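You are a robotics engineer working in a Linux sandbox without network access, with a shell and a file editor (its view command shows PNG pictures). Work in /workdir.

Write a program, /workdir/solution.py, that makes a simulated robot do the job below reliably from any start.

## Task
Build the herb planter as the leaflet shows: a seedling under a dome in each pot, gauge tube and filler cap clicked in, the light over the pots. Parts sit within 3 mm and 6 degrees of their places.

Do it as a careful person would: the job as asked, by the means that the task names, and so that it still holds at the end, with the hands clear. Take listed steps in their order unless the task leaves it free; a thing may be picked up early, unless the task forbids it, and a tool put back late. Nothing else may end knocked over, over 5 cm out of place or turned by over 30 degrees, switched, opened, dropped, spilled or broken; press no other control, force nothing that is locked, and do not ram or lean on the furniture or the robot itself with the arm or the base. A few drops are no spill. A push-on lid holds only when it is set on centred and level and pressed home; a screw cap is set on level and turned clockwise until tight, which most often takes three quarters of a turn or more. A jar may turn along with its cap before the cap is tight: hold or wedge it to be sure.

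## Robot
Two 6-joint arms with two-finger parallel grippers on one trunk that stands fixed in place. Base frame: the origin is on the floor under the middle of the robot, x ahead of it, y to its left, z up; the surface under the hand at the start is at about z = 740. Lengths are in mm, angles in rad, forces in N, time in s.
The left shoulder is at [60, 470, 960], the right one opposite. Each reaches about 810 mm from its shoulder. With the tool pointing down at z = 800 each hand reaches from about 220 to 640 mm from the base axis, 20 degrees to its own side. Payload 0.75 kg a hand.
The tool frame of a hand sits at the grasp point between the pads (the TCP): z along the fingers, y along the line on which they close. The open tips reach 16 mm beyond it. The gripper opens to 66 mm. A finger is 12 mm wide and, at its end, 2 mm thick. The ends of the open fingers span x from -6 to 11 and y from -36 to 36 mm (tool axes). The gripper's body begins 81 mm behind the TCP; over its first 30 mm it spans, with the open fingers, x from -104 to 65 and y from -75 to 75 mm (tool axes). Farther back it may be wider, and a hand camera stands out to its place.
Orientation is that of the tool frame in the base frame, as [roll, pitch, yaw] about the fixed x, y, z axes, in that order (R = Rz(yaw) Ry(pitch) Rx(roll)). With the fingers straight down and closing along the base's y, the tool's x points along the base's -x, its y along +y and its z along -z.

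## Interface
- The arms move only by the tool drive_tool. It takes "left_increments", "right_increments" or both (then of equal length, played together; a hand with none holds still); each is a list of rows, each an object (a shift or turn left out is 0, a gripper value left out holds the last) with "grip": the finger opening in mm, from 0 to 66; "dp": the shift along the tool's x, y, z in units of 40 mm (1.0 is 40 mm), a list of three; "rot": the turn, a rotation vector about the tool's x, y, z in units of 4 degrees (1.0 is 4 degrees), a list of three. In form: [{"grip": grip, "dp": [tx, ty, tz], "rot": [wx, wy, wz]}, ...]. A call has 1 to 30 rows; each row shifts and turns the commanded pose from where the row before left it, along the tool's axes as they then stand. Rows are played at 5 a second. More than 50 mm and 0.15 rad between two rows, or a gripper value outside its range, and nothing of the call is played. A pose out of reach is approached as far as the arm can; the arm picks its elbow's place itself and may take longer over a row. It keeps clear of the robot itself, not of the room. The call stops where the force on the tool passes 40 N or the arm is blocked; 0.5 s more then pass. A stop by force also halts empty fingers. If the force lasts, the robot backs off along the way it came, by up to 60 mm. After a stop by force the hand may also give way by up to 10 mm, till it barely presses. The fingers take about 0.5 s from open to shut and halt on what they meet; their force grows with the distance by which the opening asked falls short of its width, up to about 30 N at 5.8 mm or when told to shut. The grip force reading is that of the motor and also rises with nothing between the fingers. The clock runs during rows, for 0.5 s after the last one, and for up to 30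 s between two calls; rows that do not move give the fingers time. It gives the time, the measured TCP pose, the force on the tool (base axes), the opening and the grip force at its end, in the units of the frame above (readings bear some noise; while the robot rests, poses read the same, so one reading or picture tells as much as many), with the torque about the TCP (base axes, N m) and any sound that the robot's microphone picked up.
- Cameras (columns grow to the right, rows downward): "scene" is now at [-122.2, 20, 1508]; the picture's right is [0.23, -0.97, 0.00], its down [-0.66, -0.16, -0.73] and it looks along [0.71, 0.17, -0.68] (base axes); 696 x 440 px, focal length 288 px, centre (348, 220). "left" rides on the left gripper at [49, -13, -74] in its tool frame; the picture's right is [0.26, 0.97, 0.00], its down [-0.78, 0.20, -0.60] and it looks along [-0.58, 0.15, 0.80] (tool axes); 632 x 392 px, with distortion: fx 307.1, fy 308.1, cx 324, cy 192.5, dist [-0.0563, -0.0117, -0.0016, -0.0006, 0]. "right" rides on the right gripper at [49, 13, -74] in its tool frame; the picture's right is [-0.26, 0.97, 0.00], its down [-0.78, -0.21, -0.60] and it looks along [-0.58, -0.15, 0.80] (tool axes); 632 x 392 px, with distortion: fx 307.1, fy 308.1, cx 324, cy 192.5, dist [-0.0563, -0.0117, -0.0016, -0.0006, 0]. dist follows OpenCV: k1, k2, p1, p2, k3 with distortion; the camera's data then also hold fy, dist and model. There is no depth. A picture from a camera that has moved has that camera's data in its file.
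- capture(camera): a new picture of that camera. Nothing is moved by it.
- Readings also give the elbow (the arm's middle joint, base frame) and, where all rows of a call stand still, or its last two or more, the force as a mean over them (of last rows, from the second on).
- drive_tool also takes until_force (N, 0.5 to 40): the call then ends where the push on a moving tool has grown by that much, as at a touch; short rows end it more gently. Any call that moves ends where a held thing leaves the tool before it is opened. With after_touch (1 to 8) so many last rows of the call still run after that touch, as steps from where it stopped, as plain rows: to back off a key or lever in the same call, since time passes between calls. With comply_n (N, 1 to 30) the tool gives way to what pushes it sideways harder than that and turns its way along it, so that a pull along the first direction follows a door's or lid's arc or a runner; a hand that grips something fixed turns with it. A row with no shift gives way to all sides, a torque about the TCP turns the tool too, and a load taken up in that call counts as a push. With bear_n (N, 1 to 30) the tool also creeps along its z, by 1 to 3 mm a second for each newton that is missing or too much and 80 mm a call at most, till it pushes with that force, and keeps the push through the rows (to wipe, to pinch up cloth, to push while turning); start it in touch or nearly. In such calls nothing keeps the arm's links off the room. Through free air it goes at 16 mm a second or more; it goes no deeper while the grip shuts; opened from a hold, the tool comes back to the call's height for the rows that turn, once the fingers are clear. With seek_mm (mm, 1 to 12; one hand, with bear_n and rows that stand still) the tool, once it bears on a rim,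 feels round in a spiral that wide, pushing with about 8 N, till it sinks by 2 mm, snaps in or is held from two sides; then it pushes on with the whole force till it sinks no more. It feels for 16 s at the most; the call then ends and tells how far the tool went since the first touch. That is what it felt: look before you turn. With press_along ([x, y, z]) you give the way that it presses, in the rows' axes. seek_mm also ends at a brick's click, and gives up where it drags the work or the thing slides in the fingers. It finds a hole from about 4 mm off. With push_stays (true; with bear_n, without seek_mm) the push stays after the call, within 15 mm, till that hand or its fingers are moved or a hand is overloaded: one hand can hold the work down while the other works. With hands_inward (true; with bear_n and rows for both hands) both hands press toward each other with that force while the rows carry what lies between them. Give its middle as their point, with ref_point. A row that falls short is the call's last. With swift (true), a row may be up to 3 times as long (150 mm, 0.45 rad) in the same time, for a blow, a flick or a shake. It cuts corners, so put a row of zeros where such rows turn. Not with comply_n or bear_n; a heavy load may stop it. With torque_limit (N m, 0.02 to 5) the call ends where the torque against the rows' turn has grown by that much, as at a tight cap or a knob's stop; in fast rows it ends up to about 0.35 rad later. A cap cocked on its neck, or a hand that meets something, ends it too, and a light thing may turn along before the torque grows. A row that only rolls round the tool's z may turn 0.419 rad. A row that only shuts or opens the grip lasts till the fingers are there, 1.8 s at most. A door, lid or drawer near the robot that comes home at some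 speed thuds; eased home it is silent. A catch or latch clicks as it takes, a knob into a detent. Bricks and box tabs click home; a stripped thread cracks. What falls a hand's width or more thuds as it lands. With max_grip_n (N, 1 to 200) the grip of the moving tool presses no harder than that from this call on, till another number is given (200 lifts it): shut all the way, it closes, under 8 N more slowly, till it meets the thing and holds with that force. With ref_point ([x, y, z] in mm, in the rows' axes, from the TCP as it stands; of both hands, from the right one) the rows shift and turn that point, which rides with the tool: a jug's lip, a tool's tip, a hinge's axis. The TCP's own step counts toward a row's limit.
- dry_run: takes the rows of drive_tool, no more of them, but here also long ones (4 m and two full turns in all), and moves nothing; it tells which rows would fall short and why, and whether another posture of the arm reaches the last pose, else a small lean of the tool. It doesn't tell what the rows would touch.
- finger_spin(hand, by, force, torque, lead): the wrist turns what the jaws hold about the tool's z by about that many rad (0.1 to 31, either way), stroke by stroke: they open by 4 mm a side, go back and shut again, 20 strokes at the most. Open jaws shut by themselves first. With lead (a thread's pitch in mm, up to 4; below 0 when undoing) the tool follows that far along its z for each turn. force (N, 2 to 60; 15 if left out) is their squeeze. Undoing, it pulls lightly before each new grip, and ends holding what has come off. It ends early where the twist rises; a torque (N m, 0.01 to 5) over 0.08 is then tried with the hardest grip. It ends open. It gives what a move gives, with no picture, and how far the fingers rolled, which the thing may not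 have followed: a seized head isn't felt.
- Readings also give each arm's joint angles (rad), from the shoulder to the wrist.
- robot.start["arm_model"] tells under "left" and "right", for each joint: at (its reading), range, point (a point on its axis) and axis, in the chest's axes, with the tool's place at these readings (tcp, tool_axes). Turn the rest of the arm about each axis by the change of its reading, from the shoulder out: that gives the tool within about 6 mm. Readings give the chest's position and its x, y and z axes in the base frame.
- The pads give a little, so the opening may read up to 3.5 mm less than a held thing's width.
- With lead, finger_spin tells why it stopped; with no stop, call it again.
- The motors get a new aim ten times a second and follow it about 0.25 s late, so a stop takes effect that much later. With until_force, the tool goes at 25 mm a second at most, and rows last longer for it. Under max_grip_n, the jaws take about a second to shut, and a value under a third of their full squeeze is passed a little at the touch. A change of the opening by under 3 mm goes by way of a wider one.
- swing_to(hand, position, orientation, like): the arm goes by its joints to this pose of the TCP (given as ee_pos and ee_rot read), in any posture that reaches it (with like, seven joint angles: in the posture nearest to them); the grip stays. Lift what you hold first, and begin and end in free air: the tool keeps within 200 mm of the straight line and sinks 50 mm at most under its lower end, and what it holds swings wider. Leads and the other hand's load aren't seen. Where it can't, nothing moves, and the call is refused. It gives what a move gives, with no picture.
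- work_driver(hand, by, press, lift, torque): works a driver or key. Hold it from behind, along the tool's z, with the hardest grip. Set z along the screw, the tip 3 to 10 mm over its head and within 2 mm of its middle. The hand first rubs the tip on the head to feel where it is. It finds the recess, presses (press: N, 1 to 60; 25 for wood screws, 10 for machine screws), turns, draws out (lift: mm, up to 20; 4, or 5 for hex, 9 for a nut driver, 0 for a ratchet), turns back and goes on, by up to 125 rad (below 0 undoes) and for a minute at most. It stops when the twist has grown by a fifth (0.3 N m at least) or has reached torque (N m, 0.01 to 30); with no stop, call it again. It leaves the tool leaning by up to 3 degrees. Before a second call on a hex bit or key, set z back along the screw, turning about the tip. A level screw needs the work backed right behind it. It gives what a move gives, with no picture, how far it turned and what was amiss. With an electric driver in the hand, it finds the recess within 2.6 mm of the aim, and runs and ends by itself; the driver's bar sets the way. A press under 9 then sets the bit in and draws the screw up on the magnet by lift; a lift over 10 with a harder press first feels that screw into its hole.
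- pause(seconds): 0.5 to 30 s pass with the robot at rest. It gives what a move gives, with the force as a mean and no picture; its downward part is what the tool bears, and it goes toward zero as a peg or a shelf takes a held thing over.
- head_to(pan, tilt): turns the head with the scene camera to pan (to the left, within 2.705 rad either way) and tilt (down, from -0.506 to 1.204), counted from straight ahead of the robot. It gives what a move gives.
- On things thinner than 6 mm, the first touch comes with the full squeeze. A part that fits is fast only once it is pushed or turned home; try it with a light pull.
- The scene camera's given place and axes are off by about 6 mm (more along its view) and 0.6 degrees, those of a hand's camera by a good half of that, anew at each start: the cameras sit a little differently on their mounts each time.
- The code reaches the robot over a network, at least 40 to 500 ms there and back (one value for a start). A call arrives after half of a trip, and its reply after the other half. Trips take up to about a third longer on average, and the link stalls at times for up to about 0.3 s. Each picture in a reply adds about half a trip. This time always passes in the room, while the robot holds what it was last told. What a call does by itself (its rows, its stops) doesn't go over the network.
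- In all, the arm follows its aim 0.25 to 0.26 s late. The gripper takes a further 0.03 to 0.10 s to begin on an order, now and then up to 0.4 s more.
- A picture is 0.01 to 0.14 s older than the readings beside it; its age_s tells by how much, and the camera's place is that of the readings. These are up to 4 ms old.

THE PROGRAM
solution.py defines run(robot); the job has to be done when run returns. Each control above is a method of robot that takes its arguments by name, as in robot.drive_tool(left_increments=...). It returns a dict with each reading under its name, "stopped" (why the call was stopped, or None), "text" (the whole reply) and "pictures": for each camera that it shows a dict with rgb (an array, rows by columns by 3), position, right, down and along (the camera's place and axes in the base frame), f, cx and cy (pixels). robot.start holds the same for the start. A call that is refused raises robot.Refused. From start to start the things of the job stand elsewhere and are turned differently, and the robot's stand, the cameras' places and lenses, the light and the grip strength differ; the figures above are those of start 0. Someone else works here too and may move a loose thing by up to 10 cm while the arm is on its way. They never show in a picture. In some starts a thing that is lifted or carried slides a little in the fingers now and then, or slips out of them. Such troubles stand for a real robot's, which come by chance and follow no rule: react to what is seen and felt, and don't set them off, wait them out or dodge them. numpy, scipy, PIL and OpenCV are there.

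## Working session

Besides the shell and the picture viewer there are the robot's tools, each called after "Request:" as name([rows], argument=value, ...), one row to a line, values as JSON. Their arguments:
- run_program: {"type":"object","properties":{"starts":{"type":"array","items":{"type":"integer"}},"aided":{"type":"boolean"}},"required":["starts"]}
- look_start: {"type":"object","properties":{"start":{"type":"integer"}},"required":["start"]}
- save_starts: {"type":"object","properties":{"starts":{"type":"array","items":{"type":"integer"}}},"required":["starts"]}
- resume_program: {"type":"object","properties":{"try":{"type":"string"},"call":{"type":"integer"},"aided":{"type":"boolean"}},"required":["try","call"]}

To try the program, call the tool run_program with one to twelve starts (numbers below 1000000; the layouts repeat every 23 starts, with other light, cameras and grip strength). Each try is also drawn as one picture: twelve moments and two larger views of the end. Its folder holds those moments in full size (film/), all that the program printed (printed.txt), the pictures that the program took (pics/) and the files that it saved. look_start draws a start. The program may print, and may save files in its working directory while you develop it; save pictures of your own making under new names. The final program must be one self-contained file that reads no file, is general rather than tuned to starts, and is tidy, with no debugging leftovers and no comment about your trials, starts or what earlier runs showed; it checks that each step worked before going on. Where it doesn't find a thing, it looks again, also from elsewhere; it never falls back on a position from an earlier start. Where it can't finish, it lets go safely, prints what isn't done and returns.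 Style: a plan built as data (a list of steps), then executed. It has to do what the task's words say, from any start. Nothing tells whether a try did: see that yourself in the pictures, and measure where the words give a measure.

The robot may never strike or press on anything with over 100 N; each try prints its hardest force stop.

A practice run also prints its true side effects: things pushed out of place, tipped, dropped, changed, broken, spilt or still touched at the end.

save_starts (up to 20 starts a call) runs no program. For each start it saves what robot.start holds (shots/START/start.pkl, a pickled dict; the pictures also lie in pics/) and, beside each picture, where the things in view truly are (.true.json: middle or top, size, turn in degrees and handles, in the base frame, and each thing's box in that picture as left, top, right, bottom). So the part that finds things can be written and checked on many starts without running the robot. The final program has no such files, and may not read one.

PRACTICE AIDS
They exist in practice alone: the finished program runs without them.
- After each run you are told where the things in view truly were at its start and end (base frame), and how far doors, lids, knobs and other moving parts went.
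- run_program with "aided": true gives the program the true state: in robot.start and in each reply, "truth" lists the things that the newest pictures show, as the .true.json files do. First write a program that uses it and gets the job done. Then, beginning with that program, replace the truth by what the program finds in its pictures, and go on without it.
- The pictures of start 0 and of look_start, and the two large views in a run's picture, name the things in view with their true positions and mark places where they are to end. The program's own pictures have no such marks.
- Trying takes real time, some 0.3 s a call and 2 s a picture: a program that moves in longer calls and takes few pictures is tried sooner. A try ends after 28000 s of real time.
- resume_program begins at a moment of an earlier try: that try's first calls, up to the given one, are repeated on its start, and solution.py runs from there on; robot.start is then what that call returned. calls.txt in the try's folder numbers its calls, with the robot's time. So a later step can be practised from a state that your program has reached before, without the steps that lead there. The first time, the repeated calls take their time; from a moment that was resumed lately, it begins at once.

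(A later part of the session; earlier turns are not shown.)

```bash
cd /workdir; cat dev/xlib.py; cat dev/vis.py; cat dev/show.py
```

```text
import numpy as np, pickle, os, sys, time
from scipy.spatial.transform import Rotation as Rot
def Rz(a): return Rot.from_euler('z',a,degrees=True).as_matrix()
def Ry(a): return Rot.from_euler('y',a,degrees=True).as_matrix()
def Rx(a): return Rot.from_euler('x',a,degrees=True).as_matrix()
DOWN=np.diag([-1.,1,-1])
SH={'left':np.array([60,470,960.]),'right':np.array([60,-470,960.])}
CAMP={'left':np.array([49,-13,-74.]),'right':np.array([49,13,-74.])}
CAMR={'left':np.array([[0.26,0.97,0],[-.78,.2,-.6],[-.58,.15,.8]]).T,'right':np.array([[-0.26,0.97,0],[-.78,-.21,-.6],[-.58,-.15,.8]]).T}
def tool(head,tilt): return Rz(head)@Ry(-tilt)@DOWN
def wristdist(side,p,R): return np.linalg.norm(p-199.7*R[:,2]-SH[side])
def view(side,target,R,dist,px=(324,85)):
    d=CAMR[side]@np.array([(px[0]-324)/307,(px[1]-192)/308,1.]); d/=np.linalg.norm(d)
    return np.array(target,float)-R@(CAMP[side]+dist*d)
def lowest(p,R):
    pts=np.array([[x,y,-81] for x in(-104,65) for y in(-75,75)]+[[0,36,16],[0,-36,16]])
    return (pts@R.T+p)[:,2].min()
LOG=[]
class Arm:
    def __init__(s,robot,side):
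        s.r=robot; s.side=side; s.read(robot.start); s.cp=s.p.copy(); s.cR=s.R.copy()
    def read(s,d):
        s.p=np.array(d[s.side+'_ee_pos']); s.R=Rot.from_euler('xyz',d[s.side+'_ee_rot']).as_matrix(); s.d=d
    def rows(s,p,R,step=35,rstep=0.13):
        dp=p-s.cp; rv=Rot.from_matrix(s.cR.T@R).as_rotvec()
        n=max(1,int(np.ceil(max(np.linalg.norm(dp)/step,np.linalg.norm(rv)/rstep))))
        rows=[]; Rc=s.cR.copy()
        for i in range(n):
            rows.append({'dp':list(map(float,Rc.T@dp/n/40)),'rot':list(map(float,np.degrees(rv/n)/4))})
            Rc=Rc@Rot.from_rotvec(rv/n).as_matrix()
        return rows
    def go(s,p,R,grip=None,step=35,hold=2,verbose=True,**kw):
        p=np.array(p,float)
        if wristdist(s.side,p,R)>598: print('UNREACH',s.side,p,wristdist(s.side,p,R)); return None
        rows=s.rows(p,R,step)+[{} for _ in range(hold)]
        if grip is not None: rows[0]['grip']=grip
        for i in range(0,len(rows),30):
            d=s.r.drive_tool(**{s.side+'_increments':rows[i:i+30]},**kw)
        s.cp=p; s.cR=R; s.read(d)
        if verbose: print(s.side,'cmd',p.round(),'err',np.round(s.p-p,1),np.round(np.degrees(Rot.from_matrix(s.R@R.T).as_rotvec()),2),d['stopped'],d['clock'], d[s.side+'_contact_force'])
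        return d
    def cap(s,tag,cam=None):
        cam=cam or s.side
        d=s.r.capture(camera=cam); LOG.append(dict(tag=tag,cam=cam,pic=d['pictures'][cam],truth=d.get('truth'),read={k:v for k,v in s.d.items() if k not in('pictures','truth')})); return d
def save(): pickle.dump(LOG,open('log.pkl','wb'))
def rv(v): return Rot.from_rotvec(v).as_matrix()
def fk(side,q):
    sg=1 if side=='right' else -1
    p=np.array([60,-470.*sg,960]); R=rv([0,0,sg*q[0]])@rv([0,q[1],0]); p=p+R@[60,0,300]
    R=R@rv([0,q[2],0]); p=p+R@[0,0,300]
    R=R@rv([0,0,sg*q[3]])@rv([0,q[4],0])@rv([0,0,sg*q[5]])
    return p+R@[0,0,199.8],R
def ik(side,p,R):
    sg=1 if side=='right' else -1
    w=p-199.8*R[:,2]-SH[side]; d=np.linalg.norm(w); a=np.hypot(60,300); b=300.
    yaw=np.arctan2(w[1],w[0]); el=np.arctan2(np.hypot(w[0],w[1]),w[2])
    u=el-np.arccos(np.clip((a*a+d*d-b*b)/(2*a*d),-1,1)); f=el+np.arccos(np.clip((b*b+d*d-a*a)/(2*b*d),-1,1))
    q1=u-np.arctan2(60,300); M=(rv([0,0,yaw])@rv([0,f,0])).T@R
    return np.array([sg*yaw,q1,f-q1,sg*np.arctan2(M[1,2],M[0,2]),np.arccos(np.clip(M[2,2],-1,1)),sg*np.arctan2(M[2,1],-M[2,0])])
import numpy as np, cv2, pickle
from scipy.spatial.transform import Rotation as Rot
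from scipy.optimize import least_squares
from xlib import Rz,Ry,Rx
def rv(v): return Rot.from_rotvec(v).as_matrix()
class Cam:
    def __init__(s,pic):
        s.p=np.array(pic['position'],float); R=np.array([pic['right'],pic['down'],pic['along']],float).T
        u,_,vt=np.linalg.svd(R); s.R=u@vt
        s.f=np.array([pic['f'],pic.get('fy',pic['f'])]); s.c=np.array([pic['cx'],pic['cy']]); s.k=np.array(pic.get('dist',np.zeros(5)),float)
        s.rgb=pic['rgb']; s.h,s.w=s.rgb.shape[:2]
    def moved(s,x):
        import copy; c=copy.copy(s); c.R=s.R@rv(x[:3]); c.p=s.p+s.R@x[3:6]; return c
    def project(s,P):
        Q=(np.asarray(P,float)-s.p)@s.R; z=np.maximum(Q[...,2],1); x=Q[...,0]/z; y=Q[...,1]/z
        r2=np.minimum(x*x+y*y,2.2); k1,k2,p1,p2,k3=s.k; g=1+r2*(k1+r2*(k2+r2*k3))
        return np.stack([x*g+2*p1*x*y+p2*(r2+2*x*x),y*g+p1*(r2+2*y*y)+2*p2*x*y],-1)*s.f+s.c
    def ray(s,uv):
        d=(np.asarray(uv,float)-s.c)/s.f; x,y=d[...,0].copy(),d[...,1].copy(); k1,k2,p1,p2,k3=s.k
        for _ in range(8):
            r2=x*x+y*y; g=1+r2*(k1+r2*(k2+r2*k3)); x,y=(d[...,0]-2*p1*x*y-p2*(r2+2*x*x))/g,(d[...,1]-p1*(r2+2*y*y)-2*p2*x*y)/g
        return np.stack([x,y,np.ones_like(x)],-1)@s.R.T
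    def onz(s,uv,z):
        d=s.ray(uv); return s.p+d*((z-s.p[2])/d[...,2])[...,None]
def sample(im,uv):
    sh=uv.shape[:-1]; u=uv.reshape(sh[0],-1,2).astype('f4')
    return cv2.remap(im,u[...,0],u[...,1],cv2.INTER_LINEAR,borderMode=cv2.BORDER_REPLICATE).reshape(sh+im.shape[2:])
def rect(cam,z,x0,x1,y0,y1,res):
    X,Y=np.meshgrid(np.arange(x1,x0,-res),np.arange(y1,y0,-res),indexing='ij')
    return sample(cam.rgb,cam.project(np.stack([X,Y,np.full_like(X,z)],-1)))
import pickle,cv2,numpy as np,sys
def sheet(ims,cols,out):
    h=max(i.shape[0] for i in ims); w=max(i.shape[1] for i in ims)
    ims=[np.pad(i,((0,h-i.shape[0]),(0,w-i.shape[1]),(0,0))) for i in ims]
    while len(ims)%cols: ims.append(ims[0]*0)
    cv2.imwrite(out,np.vstack([np.hstack(ims[i:i+cols]) for i in range(0,len(ims),cols)]))
if __name__=='__main__':
    L=pickle.load(open(sys.argv[1]+'/log.pkl','rb'))
    idx=eval(sys.argv[2]); g=float(sys.argv[4]) if len(sys.argv)>4 else 1
    ims=[]
    for i in idx:
        if i>=len(L): continue
        im=(255*(L[i]['pic']['rgb'][...,::-1]/255.)**g).astype('u1').copy()
        cv2.putText(im,f"{i} {L[i]['tag']}",(5,385),0,0.6,(0,255,255),2); ims.append(im)
    sheet(ims,3 if len(ims)>4 else 2,sys.argv[3])
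```

```bash
cd /workdir; cat dev/deckfit.py; cat dev/kin0.py; ls start0 start0/pics shots/0 shots/0/pics runs/007_start0 runs/006_start0; cat shots/0/pics/000_scene.true.json | head -c 5000
```

```text
import sys; sys.path.insert(0,'/workdir/dev')
from vis import *; from show import sheet
def circ(cx,cy,z,r,n,sgn):
    a=np.arange(n)*2*np.pi/n; N=np.stack([np.cos(a),np.sin(a),0*a],-1)
    return np.array([cx,cy,z])+r*N, N*sgn
def seg(a,b,n,N):
    t=np.linspace(0,1,n)[:,None]; return np.array(a)*(1-t)+np.array(b)*t, np.tile(np.array(N,float),(n,1))
G=dict(pitch=70,hy=-22,hr=20.5,hx0=0,gx=110,gy=38,gr=9.5,gz=8,fx=-110,fy=38,fr=12,fz=8,sx=0,sy=40,sz=28,sh=8.5,W=64)
def model(g):
    C=[]
    for i in range(4): C.append(circ((i-1.5)*g['pitch']+g['hx0'],g['hy'],0,g['hr'],32,-1))
    W=g['W']
    C+=[seg([-140,W,0],[140,W,0],40,[0,1,0]),seg([-140,-W,0],[140,-W,0],40,[0,-1,0]),seg([150,-54,0],[150,54,0],20,[1,0,0]),seg([-150,-54,0],[-150,54,0],20,[-1,0,0])]
    C+=[circ(g['gx'],g['gy'],g['gz'],g['gr'],20,-1),circ(g['fx'],g['fy'],g['fz'],g['fr'],20,-1)]
    h=g['sh']; c=np.array([g['sx'],g['sy'],g['sz']])
    for n in ([1,0,0],[0,1,0],[-1,0,0],[0,-1,0]):
        n=np.array(n,float); t=np.cross([0,0,1],n); C.append(seg(c+h*n-t*(h-2),c+h*n+t*(h-2),5,-n))
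    return np.vstack([c[0] for c in C]),np.vstack([c[1] for c in C]),np.concatenate([[i]*len(c[0]) for i,c in enumerate(C)])
def measure(cam,P,N,w,gray,bad):
    uv=cam.project(P); T=np.cross([0,0,1.],N); t=cam.project(P+T*.3)-uv; n=np.stack([t[:,1],-t[:,0]],-1); n/=np.linalg.norm(n,axis=1)[:,None]+1e-9
    n*=np.sign(((cam.project(P+N*.3)-uv)*n).sum(1))[:,None]
    s=np.arange(-w-1,w+1.01,.5); pr=sample(gray,uv[:,None]+s[None,:,None]*n[:,None])
    g=pr[:,:-2]-pr[:,2:]; sc=g*np.exp(-.5*(s[1:-1]/w)**2); k=np.clip(sc.argmax(1),1,g.shape[1]-2); i=np.arange(len(P))
    a,b,c=g[i,k-1],g[i,k],g[i,k+1]; off=s[1:-1][k]+.5*np.clip(.5*(a-c)/(a-2*b+c-1e-9),-1,1)
    ok=(b>8)&(uv>3).all(1)&(uv<[cam.w-4,cam.h-4]).all(1)&(sample(bad,uv[:,None])[:,0]<.01)&((P-cam.p)@cam.R[:,2]>20)
    return uv+off[:,None]*n,n,ok
if __name__=='__main__':
    L=pickle.load(open('runs/006_start0/log.pkl','rb'))
    m=np.max([l['pic']['rgb'].max(2) for l in L],0); bad=cv2.dilate((cv2.medianBlur(m,5)<110).astype('f4'),np.ones((7,7)))
    idx=[0,1,2,3,4,5,6,7,8,9,10,11,13]
    Rd=Rz(180); pd=np.array([480,384,754.])
    cams=[Cam(L[i]['pic']) for i in idx]
    grays=[cv2.GaussianBlur(c.rgb.astype('f4').mean(2),(0,0),.7) for c in cams]
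    R0=Rz(180-4); p0=np.array([480,392,754.])
    X=[]
    for c in cams:
        A=Rd@R0.T; Rn=A@c.R; pn=A@(c.p-p0)+pd
        X.append(np.r_[Rot.from_matrix(c.R.T@Rn).as_rotvec(),c.R.T@(pn-c.p)])
    X=np.array(X); keys=list(G)
    for it,w in enumerate((14,10,7,5,4,3,3,2,2,2)):
        P,N,I=model(G); Ms=[measure(c.moved(x),P@Rd.T+pd,N@Rd.T,w,g,bad) for c,x,g in zip(cams,X,grays)]
        if it<3: Ms=[(q,n,ok&(I<8)) for q,n,ok in Ms]
        free=keys if it>=3 else ['pitch','hy'] if it>0 else []
        def res(v):
            g=dict(G); g.update(zip(free,v[X.size:])); P=model(g)[0]@Rd.T+pd
            return np.concatenate([((c.moved(x).project(P[ok])-q[ok])*n[ok]).sum(1) for c,x,(q,n,ok) in zip(cams,v[:X.size].reshape(-1,6),Ms)])
        r=least_squares(res,np.r_[X.ravel(),[G[k] for k in free]],loss='cauchy',f_scale=max(.3,w/6),x_scale='jac',max_nfev=12)
        G.update(zip(free,r.x[X.size:])); X=r.x[:X.size].reshape(-1,6)
    print(np.median(abs(r.fun)),{k:round(float(v),2) for k,v in G.items()})
    ims=[];out=[]
    for i,c,x in zip(idx,cams,X):
        c2=c.moved(x); rd=L[i]['read']; tcp=np.array(rd['left_ee_pos']); t2=c2.R@(c.R.T@(tcp-c.p))+c2.p
        print(i,np.degrees(c.R@x[:3]).round(2),(c2.p-c.p).round(1),(t2-tcp).round(1),rd['left_joint angles'])
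        out.append((rd,L[i]['pic'],c2.p,c2.R))
        im=cv2.resize(c.rgb[...,::-1],None,fx=1,fy=1).copy()
        for u in c2.project(model(G)[0]@Rd.T+pd): cv2.circle(im,tuple(np.round(u).astype(int).tolist()),1,(0,0,255),-1)
        ims.append(im)
    sheet([ims[i] for i in (0,7,8,10)],2,'/tmp/a.png'); pickle.dump(out,open('/tmp/poses.pkl','wb'))
import sys; sys.path.insert(0,'/workdir/dev')
from vis import *
def fk(side,q):
    sg=1 if side=='right' else -1
    p=np.array([60,-470.*sg,960]); F=[]; R=np.eye(3)
    def ax(R,a,t): return R@rv(np.array(a,float)*t)
    F.append((p,R@[0,0,sg])); R=ax(R,[0,0,sg],q[0])
    F.append((p,R@[0,1,0])); R=ax(R,[0,1,0],q[1]); p=p+R@[60,0,300]
    F.append((p,R@[0,1,0])); R=ax(R,[0,1,0],q[2]); p=p+R@[0,0,300]
    F.append((p,R@[0,0,sg])); R=ax(R,[0,0,sg],q[3])
    F.append((p,R@[0,1,0])); R=ax(R,[0,1,0],q[4])
    F.append((p,R@[0,0,sg])); R=ax(R,[0,0,sg],q[5]); p=p+R@[0,0,199.8]
    return p,R,F
def Q(rd,side): return np.array(rd[side+'_joint angles'])[[0,1,3,4,5,6]]
if __name__=='__main__':
    D=pickle.load(open('/tmp/poses.pkl','rb')); del D[10]
    for rd,pic,p,R in D[:12:3]:
        for side in('left','right'):
            t,Rt,F=fk(side,Q(rd,side)); Rr=Rot.from_euler('xyz',rd[side+'_ee_rot']).as_matrix()
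            print(side,(t-rd[side+'_ee_pos']).round(1),np.degrees(Rot.from_matrix(Rt.T@Rr).as_rotvec()).round(2))
        c=Cam(pic); t,Rt=np.array(rd['left_ee_pos']),Rot.from_euler('xyz',rd['left_ee_rot']).as_matrix(); print('  mount',(Rt.T@(c.p-t)).round(2),(Rt.T@c.R).T.round(4).tolist())
    def res(v,mode,pr=False):
        out=[]
        for rd,pic,p,R in D:
            q=Q(rd,'left'); t0,R0,F=fk('left',q); c=Cam(pic)
            dq=np.radians(v[:6]).copy()
            t1,R1,_=fk('left',q+dq)
            if mode>=1: t1=t1+v[12:15]
            if mode>=2: t1=t1+R1@v[15:18]
            Rc=R1@R0.T@c.R@rv(np.radians(v[6:9])); pc=t1+R1@(R0.T@(c.p-t0)+v[9:12])
            e=np.r_[np.degrees(Rot.from_matrix(R@Rc.T).as_rotvec())*4,p+[0,0,4]-pc]; out.append(e)
            if pr: print((e/[4,4,4,1,1,1]).round(2))
        return np.r_[np.concatenate(out),v[6:9]/.35*.3,v[9:12]/3*.3,v[12:]*.003]
    for mode in(0,1):
        r=least_squares(res,np.zeros(18),args=(mode,)); print(mode,r.x.round(2)); res(r.x,mode,True)
runs/006_start0:
calls.txt
film
film.png
log.pkl
pics
printed.txt
solution.py

runs/007_start0:
calls.txt
film
film.png
log.pkl
pics
printed.txt
solution.py

shots/0:
pics
start.pkl

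shots/0/pics:
000_left.json
000_left.png
000_left.true.json
000_right.json
000_right.png
000_right.true.json
000_scene.json
000_scene.png
000_scene.true.json

start0:
pics

start0/pics:
000_left.json
000_left.png
000_right.json
000_right.png
000_scene.json
000_scene.png
{"time_s": 0.0, "things": [{"name": "planter trough", "centre": [522.0, -31.0, 770.0], "size": [300.0, 128.0, 60.0], "yaw": -91.0, "tilt": 0, "foot_top_z": [740.0, 800.0], "box": [361, 229, 460, 287]}, {"name": "planter deck", "centre": [480.0, 384.0, 763.0], "size": [300.0, 128.0, 38.0], "yaw": 180.0, "tilt": 0, "foot_top_z": [744.0, 782.0], "box": [250, 215, 312, 286]}, {"name": "seedling pot", "centre": [376.0, -125.0, 766.0], "size": [49.0, 49.0, 53.0], "yaw": -120.0, "tilt": 0, "foot_top_z": [740.0, 793.0], "box": [430, 289, 450, 311]}, {"name": "basil seedling", "centre": [608.0, -379.0, 780.0], "size": [32.0, 32.0, 71.0], "yaw": -98.0, "tilt": 0, "foot_top_z": [744.0, 815.0], "box": [512, 246, 529, 264]}, {"name": "seedling dome", "centre": [538.0, -281.0, 765.0], "size": [42.0, 42.0, 43.0], "yaw": -110.0, "tilt": 0, "foot_top_z": [744.0, 787.0], "box": [481, 261, 498, 277]}, {"name": "seedling pot", "centre": [752.0, -350.0, 766.0], "size": [49.0, 49.0, 53.0], "yaw": -96.0, "tilt": 0, "foot_top_z": [740.0, 793.0]}, {"name": "basil seedling", "centre": [295.0, -207.0, 776.0], "size": [32.0, 32.0, 71.0], "yaw": -163.0, "tilt": 0, "foot_top_z": [740.0, 811.0], "box": [462, 323, 480, 345]}, {"name": "seedling dome", "centre": [522.0, -570.0, 761.0], "size": [42.0, 42.0, 43.0], "yaw": 11.0, "tilt": 0, "foot_top_z": [740.0, 783.0], "box": [582, 284, 604, 302]}, {"name": "seedling pot", "centre": [385.0, 115.0, 766.0], "size": [49.0, 49.0, 53.0], "yaw": 65.0, "tilt": 0, "foot_top_z": [740.0, 793.0], "box":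 [349, 271, 366, 292]}, {"name": "basil seedling", "centre": [407.0, -316.0, 780.0], "size": [32.0, 32.0, 71.0], "yaw": 133.0, "tilt": 0, "foot_top_z": [744.0, 815.0], "box": [500, 295, 519, 315]}, {"name": "seedling dome", "centre": [368.0, -250.0, 765.0], "size": [42.0, 42.0, 43.0], "yaw": -9.0, "tilt": 0, "foot_top_z": [744.0, 787.0], "box": [474, 305, 494, 325]}, {"name": "seedling pot", "centre": [618.0, -304.0, 770.0], "size": [49.0, 49.0, 53.0], "yaw": 21.0, "tilt": 0, "foot_top_z": [744.0, 797.0]}, {"name": "basil seedling", "centre": [633.0, -111.0, 776.0], "size": [32.0, 32.0, 71.0], "yaw": -130.0, "tilt": 0, "foot_top_z": [740.0, 811.0], "box": [431, 228, 441, 241]}, {"name": "seedling dome", "centre": [426.0, -395.0, 765.0], "size": [42.0, 42.0, 43.0], "yaw": -2.0, "tilt": 0, "foot_top_z": [744.0, 787.0], "box": [525, 298, 547, 318]}, {"name": "level float", "centre": [568.0, -444.0, 788.0], "size": [18.0, 18.0, 88.0], "yaw": -91.0, "tilt": 0, "foot_top_z": [744.0, 832.0], "box": [537, 257, 555, 277]}, {"name": "light post", "centre": [604.0, 250.0, 809.0], "size": [16.0, 16.0, 130.0], "yaw": -90.0, "tilt": 0, "foot_top_z": [744.0, 874.0], "box": [331, 220, 337, 232]}]}
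```

View /workdir/start0/pics/000_scene.png

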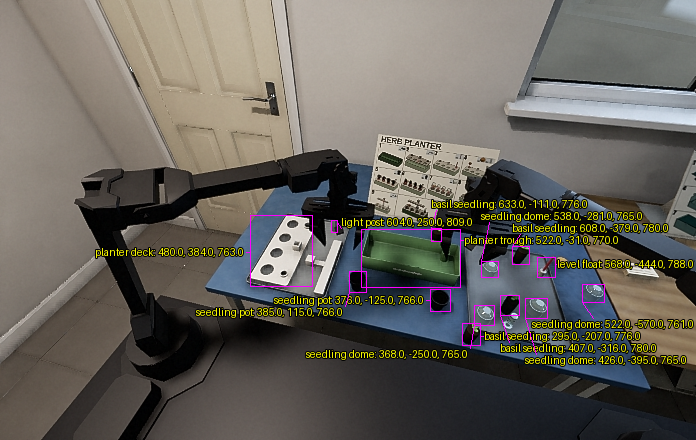

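```bash
cd /workdir; python3 - <<'E'
import pickle
for r in ('006_start0','007_start0','010_start0','010_start14','009_start19'):
    L=pickle.load(open(f'runs/{r}/log.pkl','rb'))
    print(r,[(i,l['tag'],l['cam'][0]) for i,l in enumerate(L)])
E
python3 dev/show.py runs/007_start0 "range(0,9)" /tmp/a.png 0.8; python3 dev/show.py runs/007_start0 "range(9,18)" /tmp/b.png 0.8
```

```text
006_start0 [(0, 'deck', 'l'), (1, 'deck', 'l'), (2, 'deck', 'l'), (3, 'deck', 'l'), (4, 'deck', 'l'), (5, 'deck', 'l'), (6, 'sock', 'l'), (7, 'sock', 'l'), (8, 'sock', 'l'), (9, 'gauge', 'l'), (10, 'gauge', 'l'), (11, 'gauge', 'l'), (12, 'fill', 'l'), (13, 'fill', 'l'), (14, 'lamp', 'l'), (15, 'lamp', 'l'), (16, 'lamp', 'l'), (17, 'post', 'l'), (18, 'post', 'l')]
007_start0 [(0, 'pot', 'r'), (1, 'pot', 'r'), (2, 'dome', 'r'), (3, 'dome', 'r'), (4, 'tube', 'r'), (5, 'tube', 'r'), (6, 'seed', 'r'), (7, 'seed', 'r'), (8, 'float', 'r'), (9, 'float', 'r'), (10, 'cap', 'r'), (11, 'dome', 'r'), (12, 'well', 'r'), (13, 'trough', 'r'), (14, 'leaf', 'r'), (15, 'leaf', 'r'), (16, 'leaf', 'r')]
010_start0 [(0, 'grip0', 'r'), (1, 'grip-90', 'r'), (2, 'grip90', 'r'), (3, 'gripshut', 'r'), (4, 'shut', 'l'), (5, 'pre', 'l'), (6, 'at', 'l'), (7, 'closed', 'l'), (8, 'lifted', 'l'), (9, 'carried', 'l'), (10, 'under', 'r'), (11, 'under', 'r'), (12, 'tilted', 'l'), (13, 'under', 'r')]
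010_start14 [(0, 'held', 'r'), (1, 'held', 's'), (2, 'held', 'r'), (3, 'end', 's')]
009_start19 [(0, 'scene', 's'), (1, 'scene', 's'), (2, 'scene', 's'), (3, 'survey', 'r'), (4, 'survey', 'r'), (5, 'survey', 'r'), (6, 'survey', 'r'), (7, 'survey', 'r'), (8, 'survey', 'r'), (9, 'survey', 'r'), (10, 'survey', 'l'), (11, 'survey', 'l'), (12, 'survey', 'l'), (13, 'survey', 'l'), (14, 'survey', 'l'), (15, 'survey', 'l'), (16, 'survey', 'l')]
```

View /tmp/a.png

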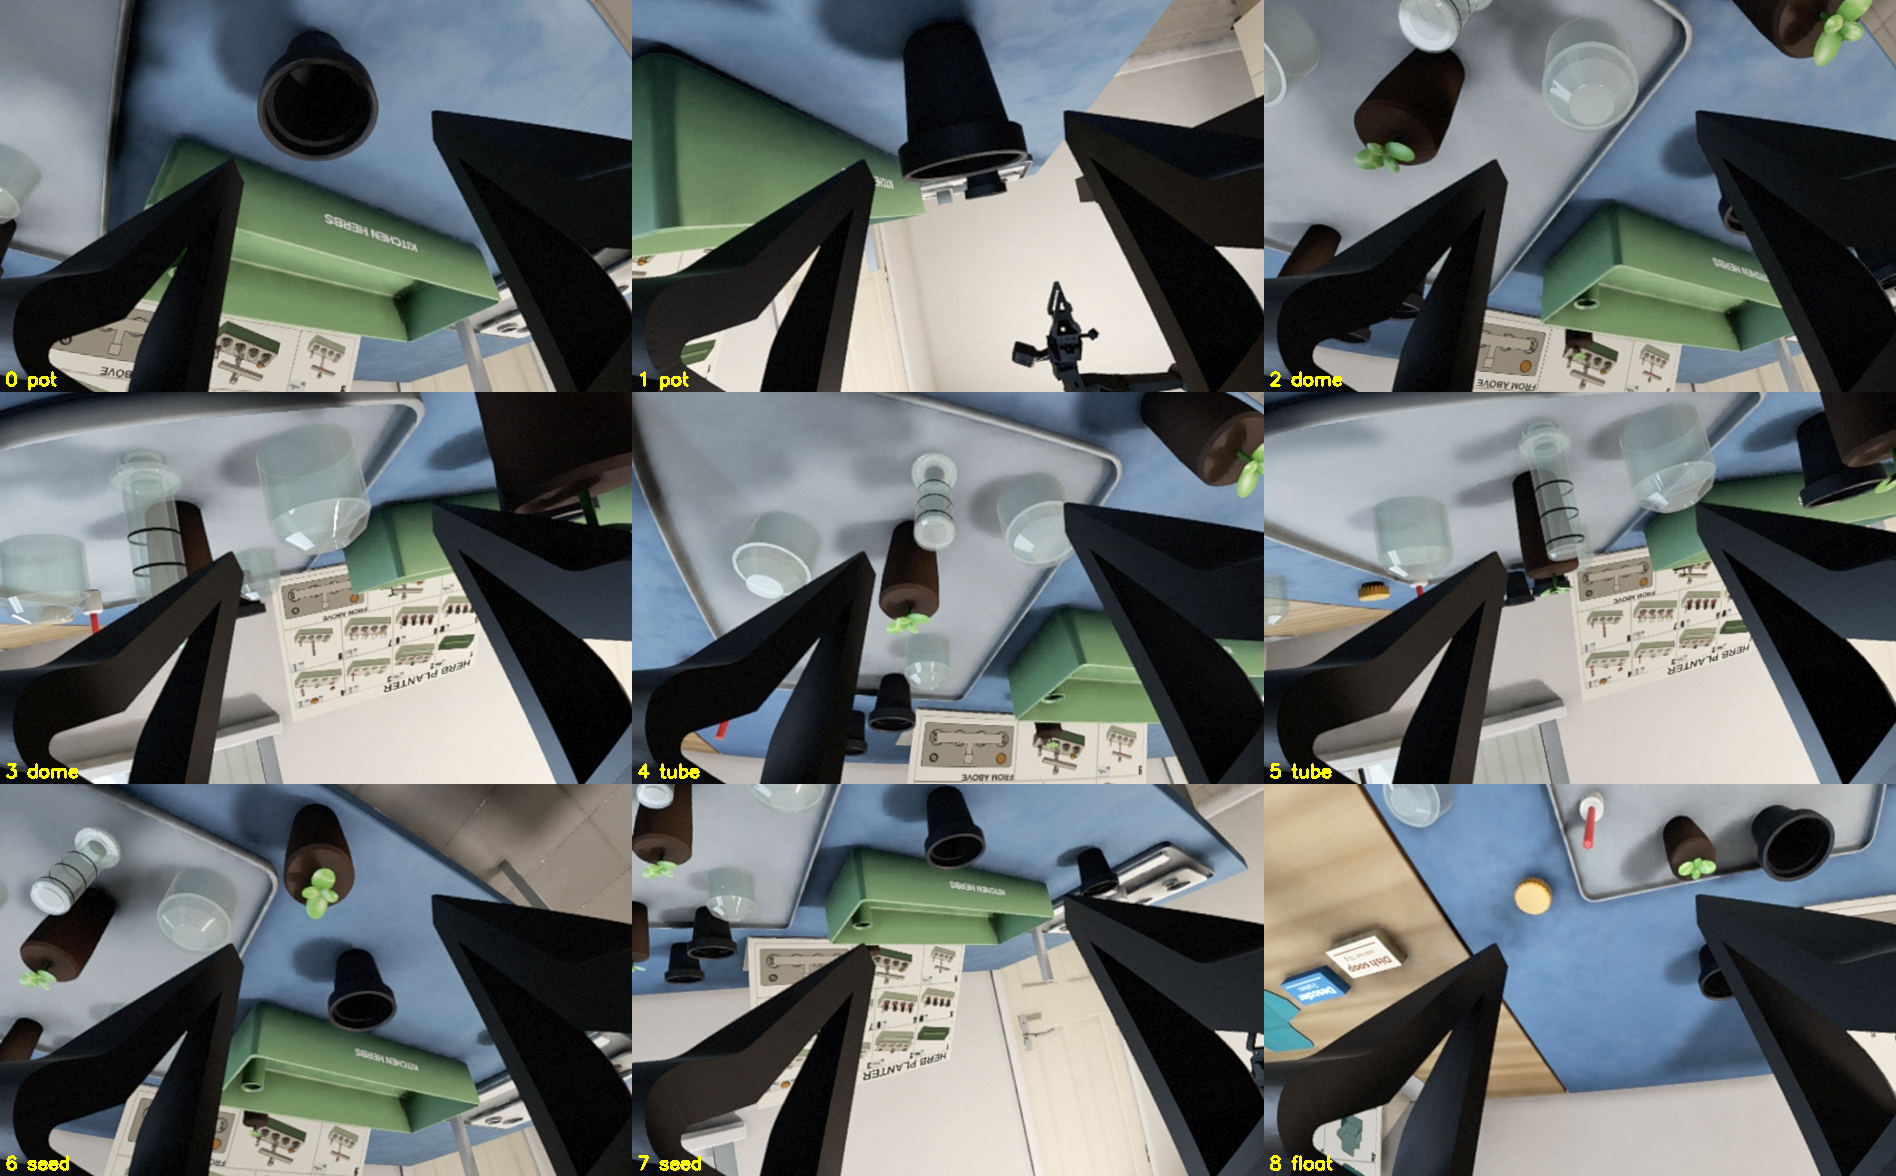

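View /tmp/b.png

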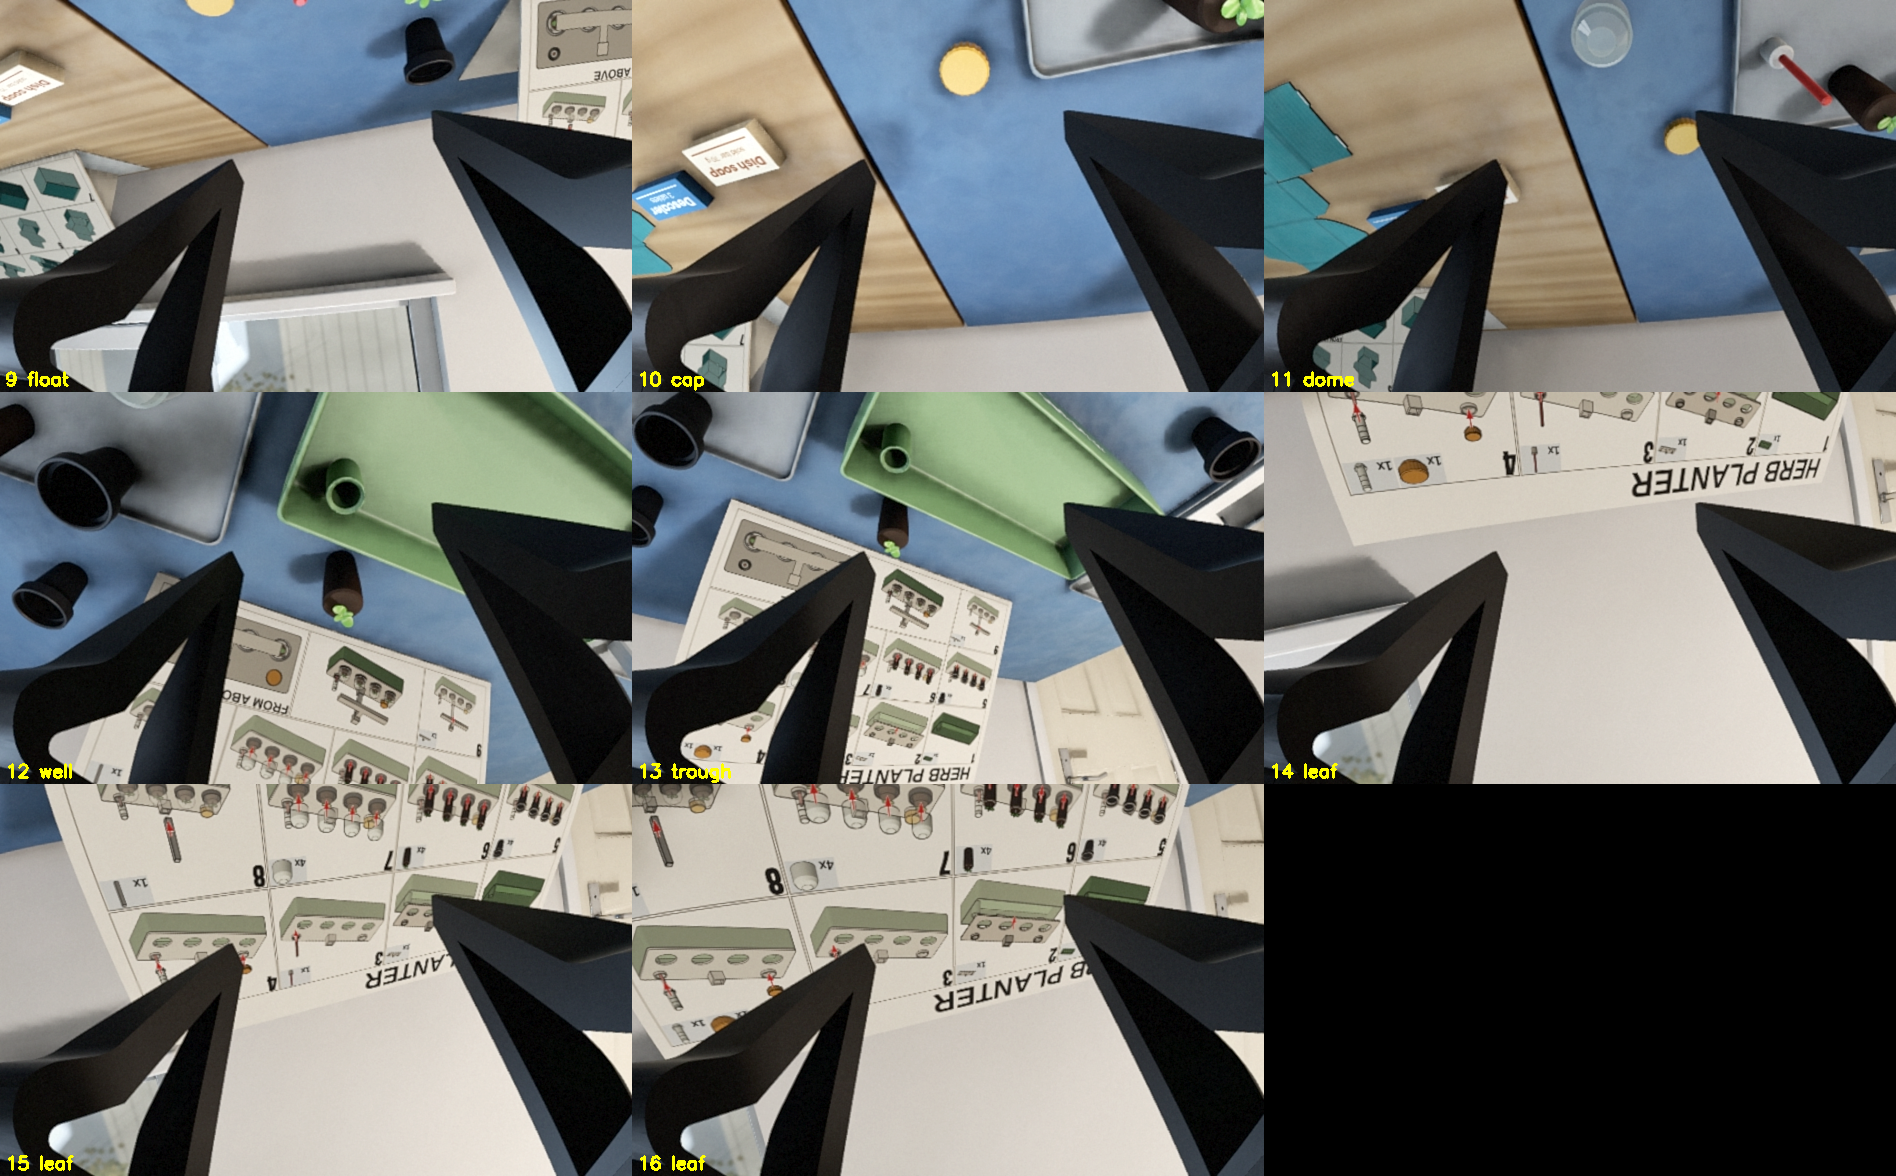

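```bash
cd /workdir; python3 dev/show.py runs/006_start0 "[0,3,7,14,15,16,17,18,10]" /tmp/a.png 1.3; python3 - <<'E'
import pickle,cv2,numpy as np
L=pickle.load(open('runs/007_start0/log.pkl','rb'))
a=L[12]['pic']['rgb'][200:392,200:500,::-1][::-1,::-1]
b=L[13]['pic']['rgb'][90:282,80:380,::-1][::-1,::-1]
c=L[14]['pic']['rgb'][0:192,30:330,::-1][::-1,::-1]
d=L[15]['pic']['rgb'][0:192,80:380,::-1][::-1,::-1]
cv2.imwrite('/tmp/b.png',cv2.resize(np.vstack([np.hstack([a,b]),np.hstack([c,d])]),None,fx=2.6,fy=2.6,interpolation=cv2.INTER_CUBIC))
E
```

```text
(no output)
```

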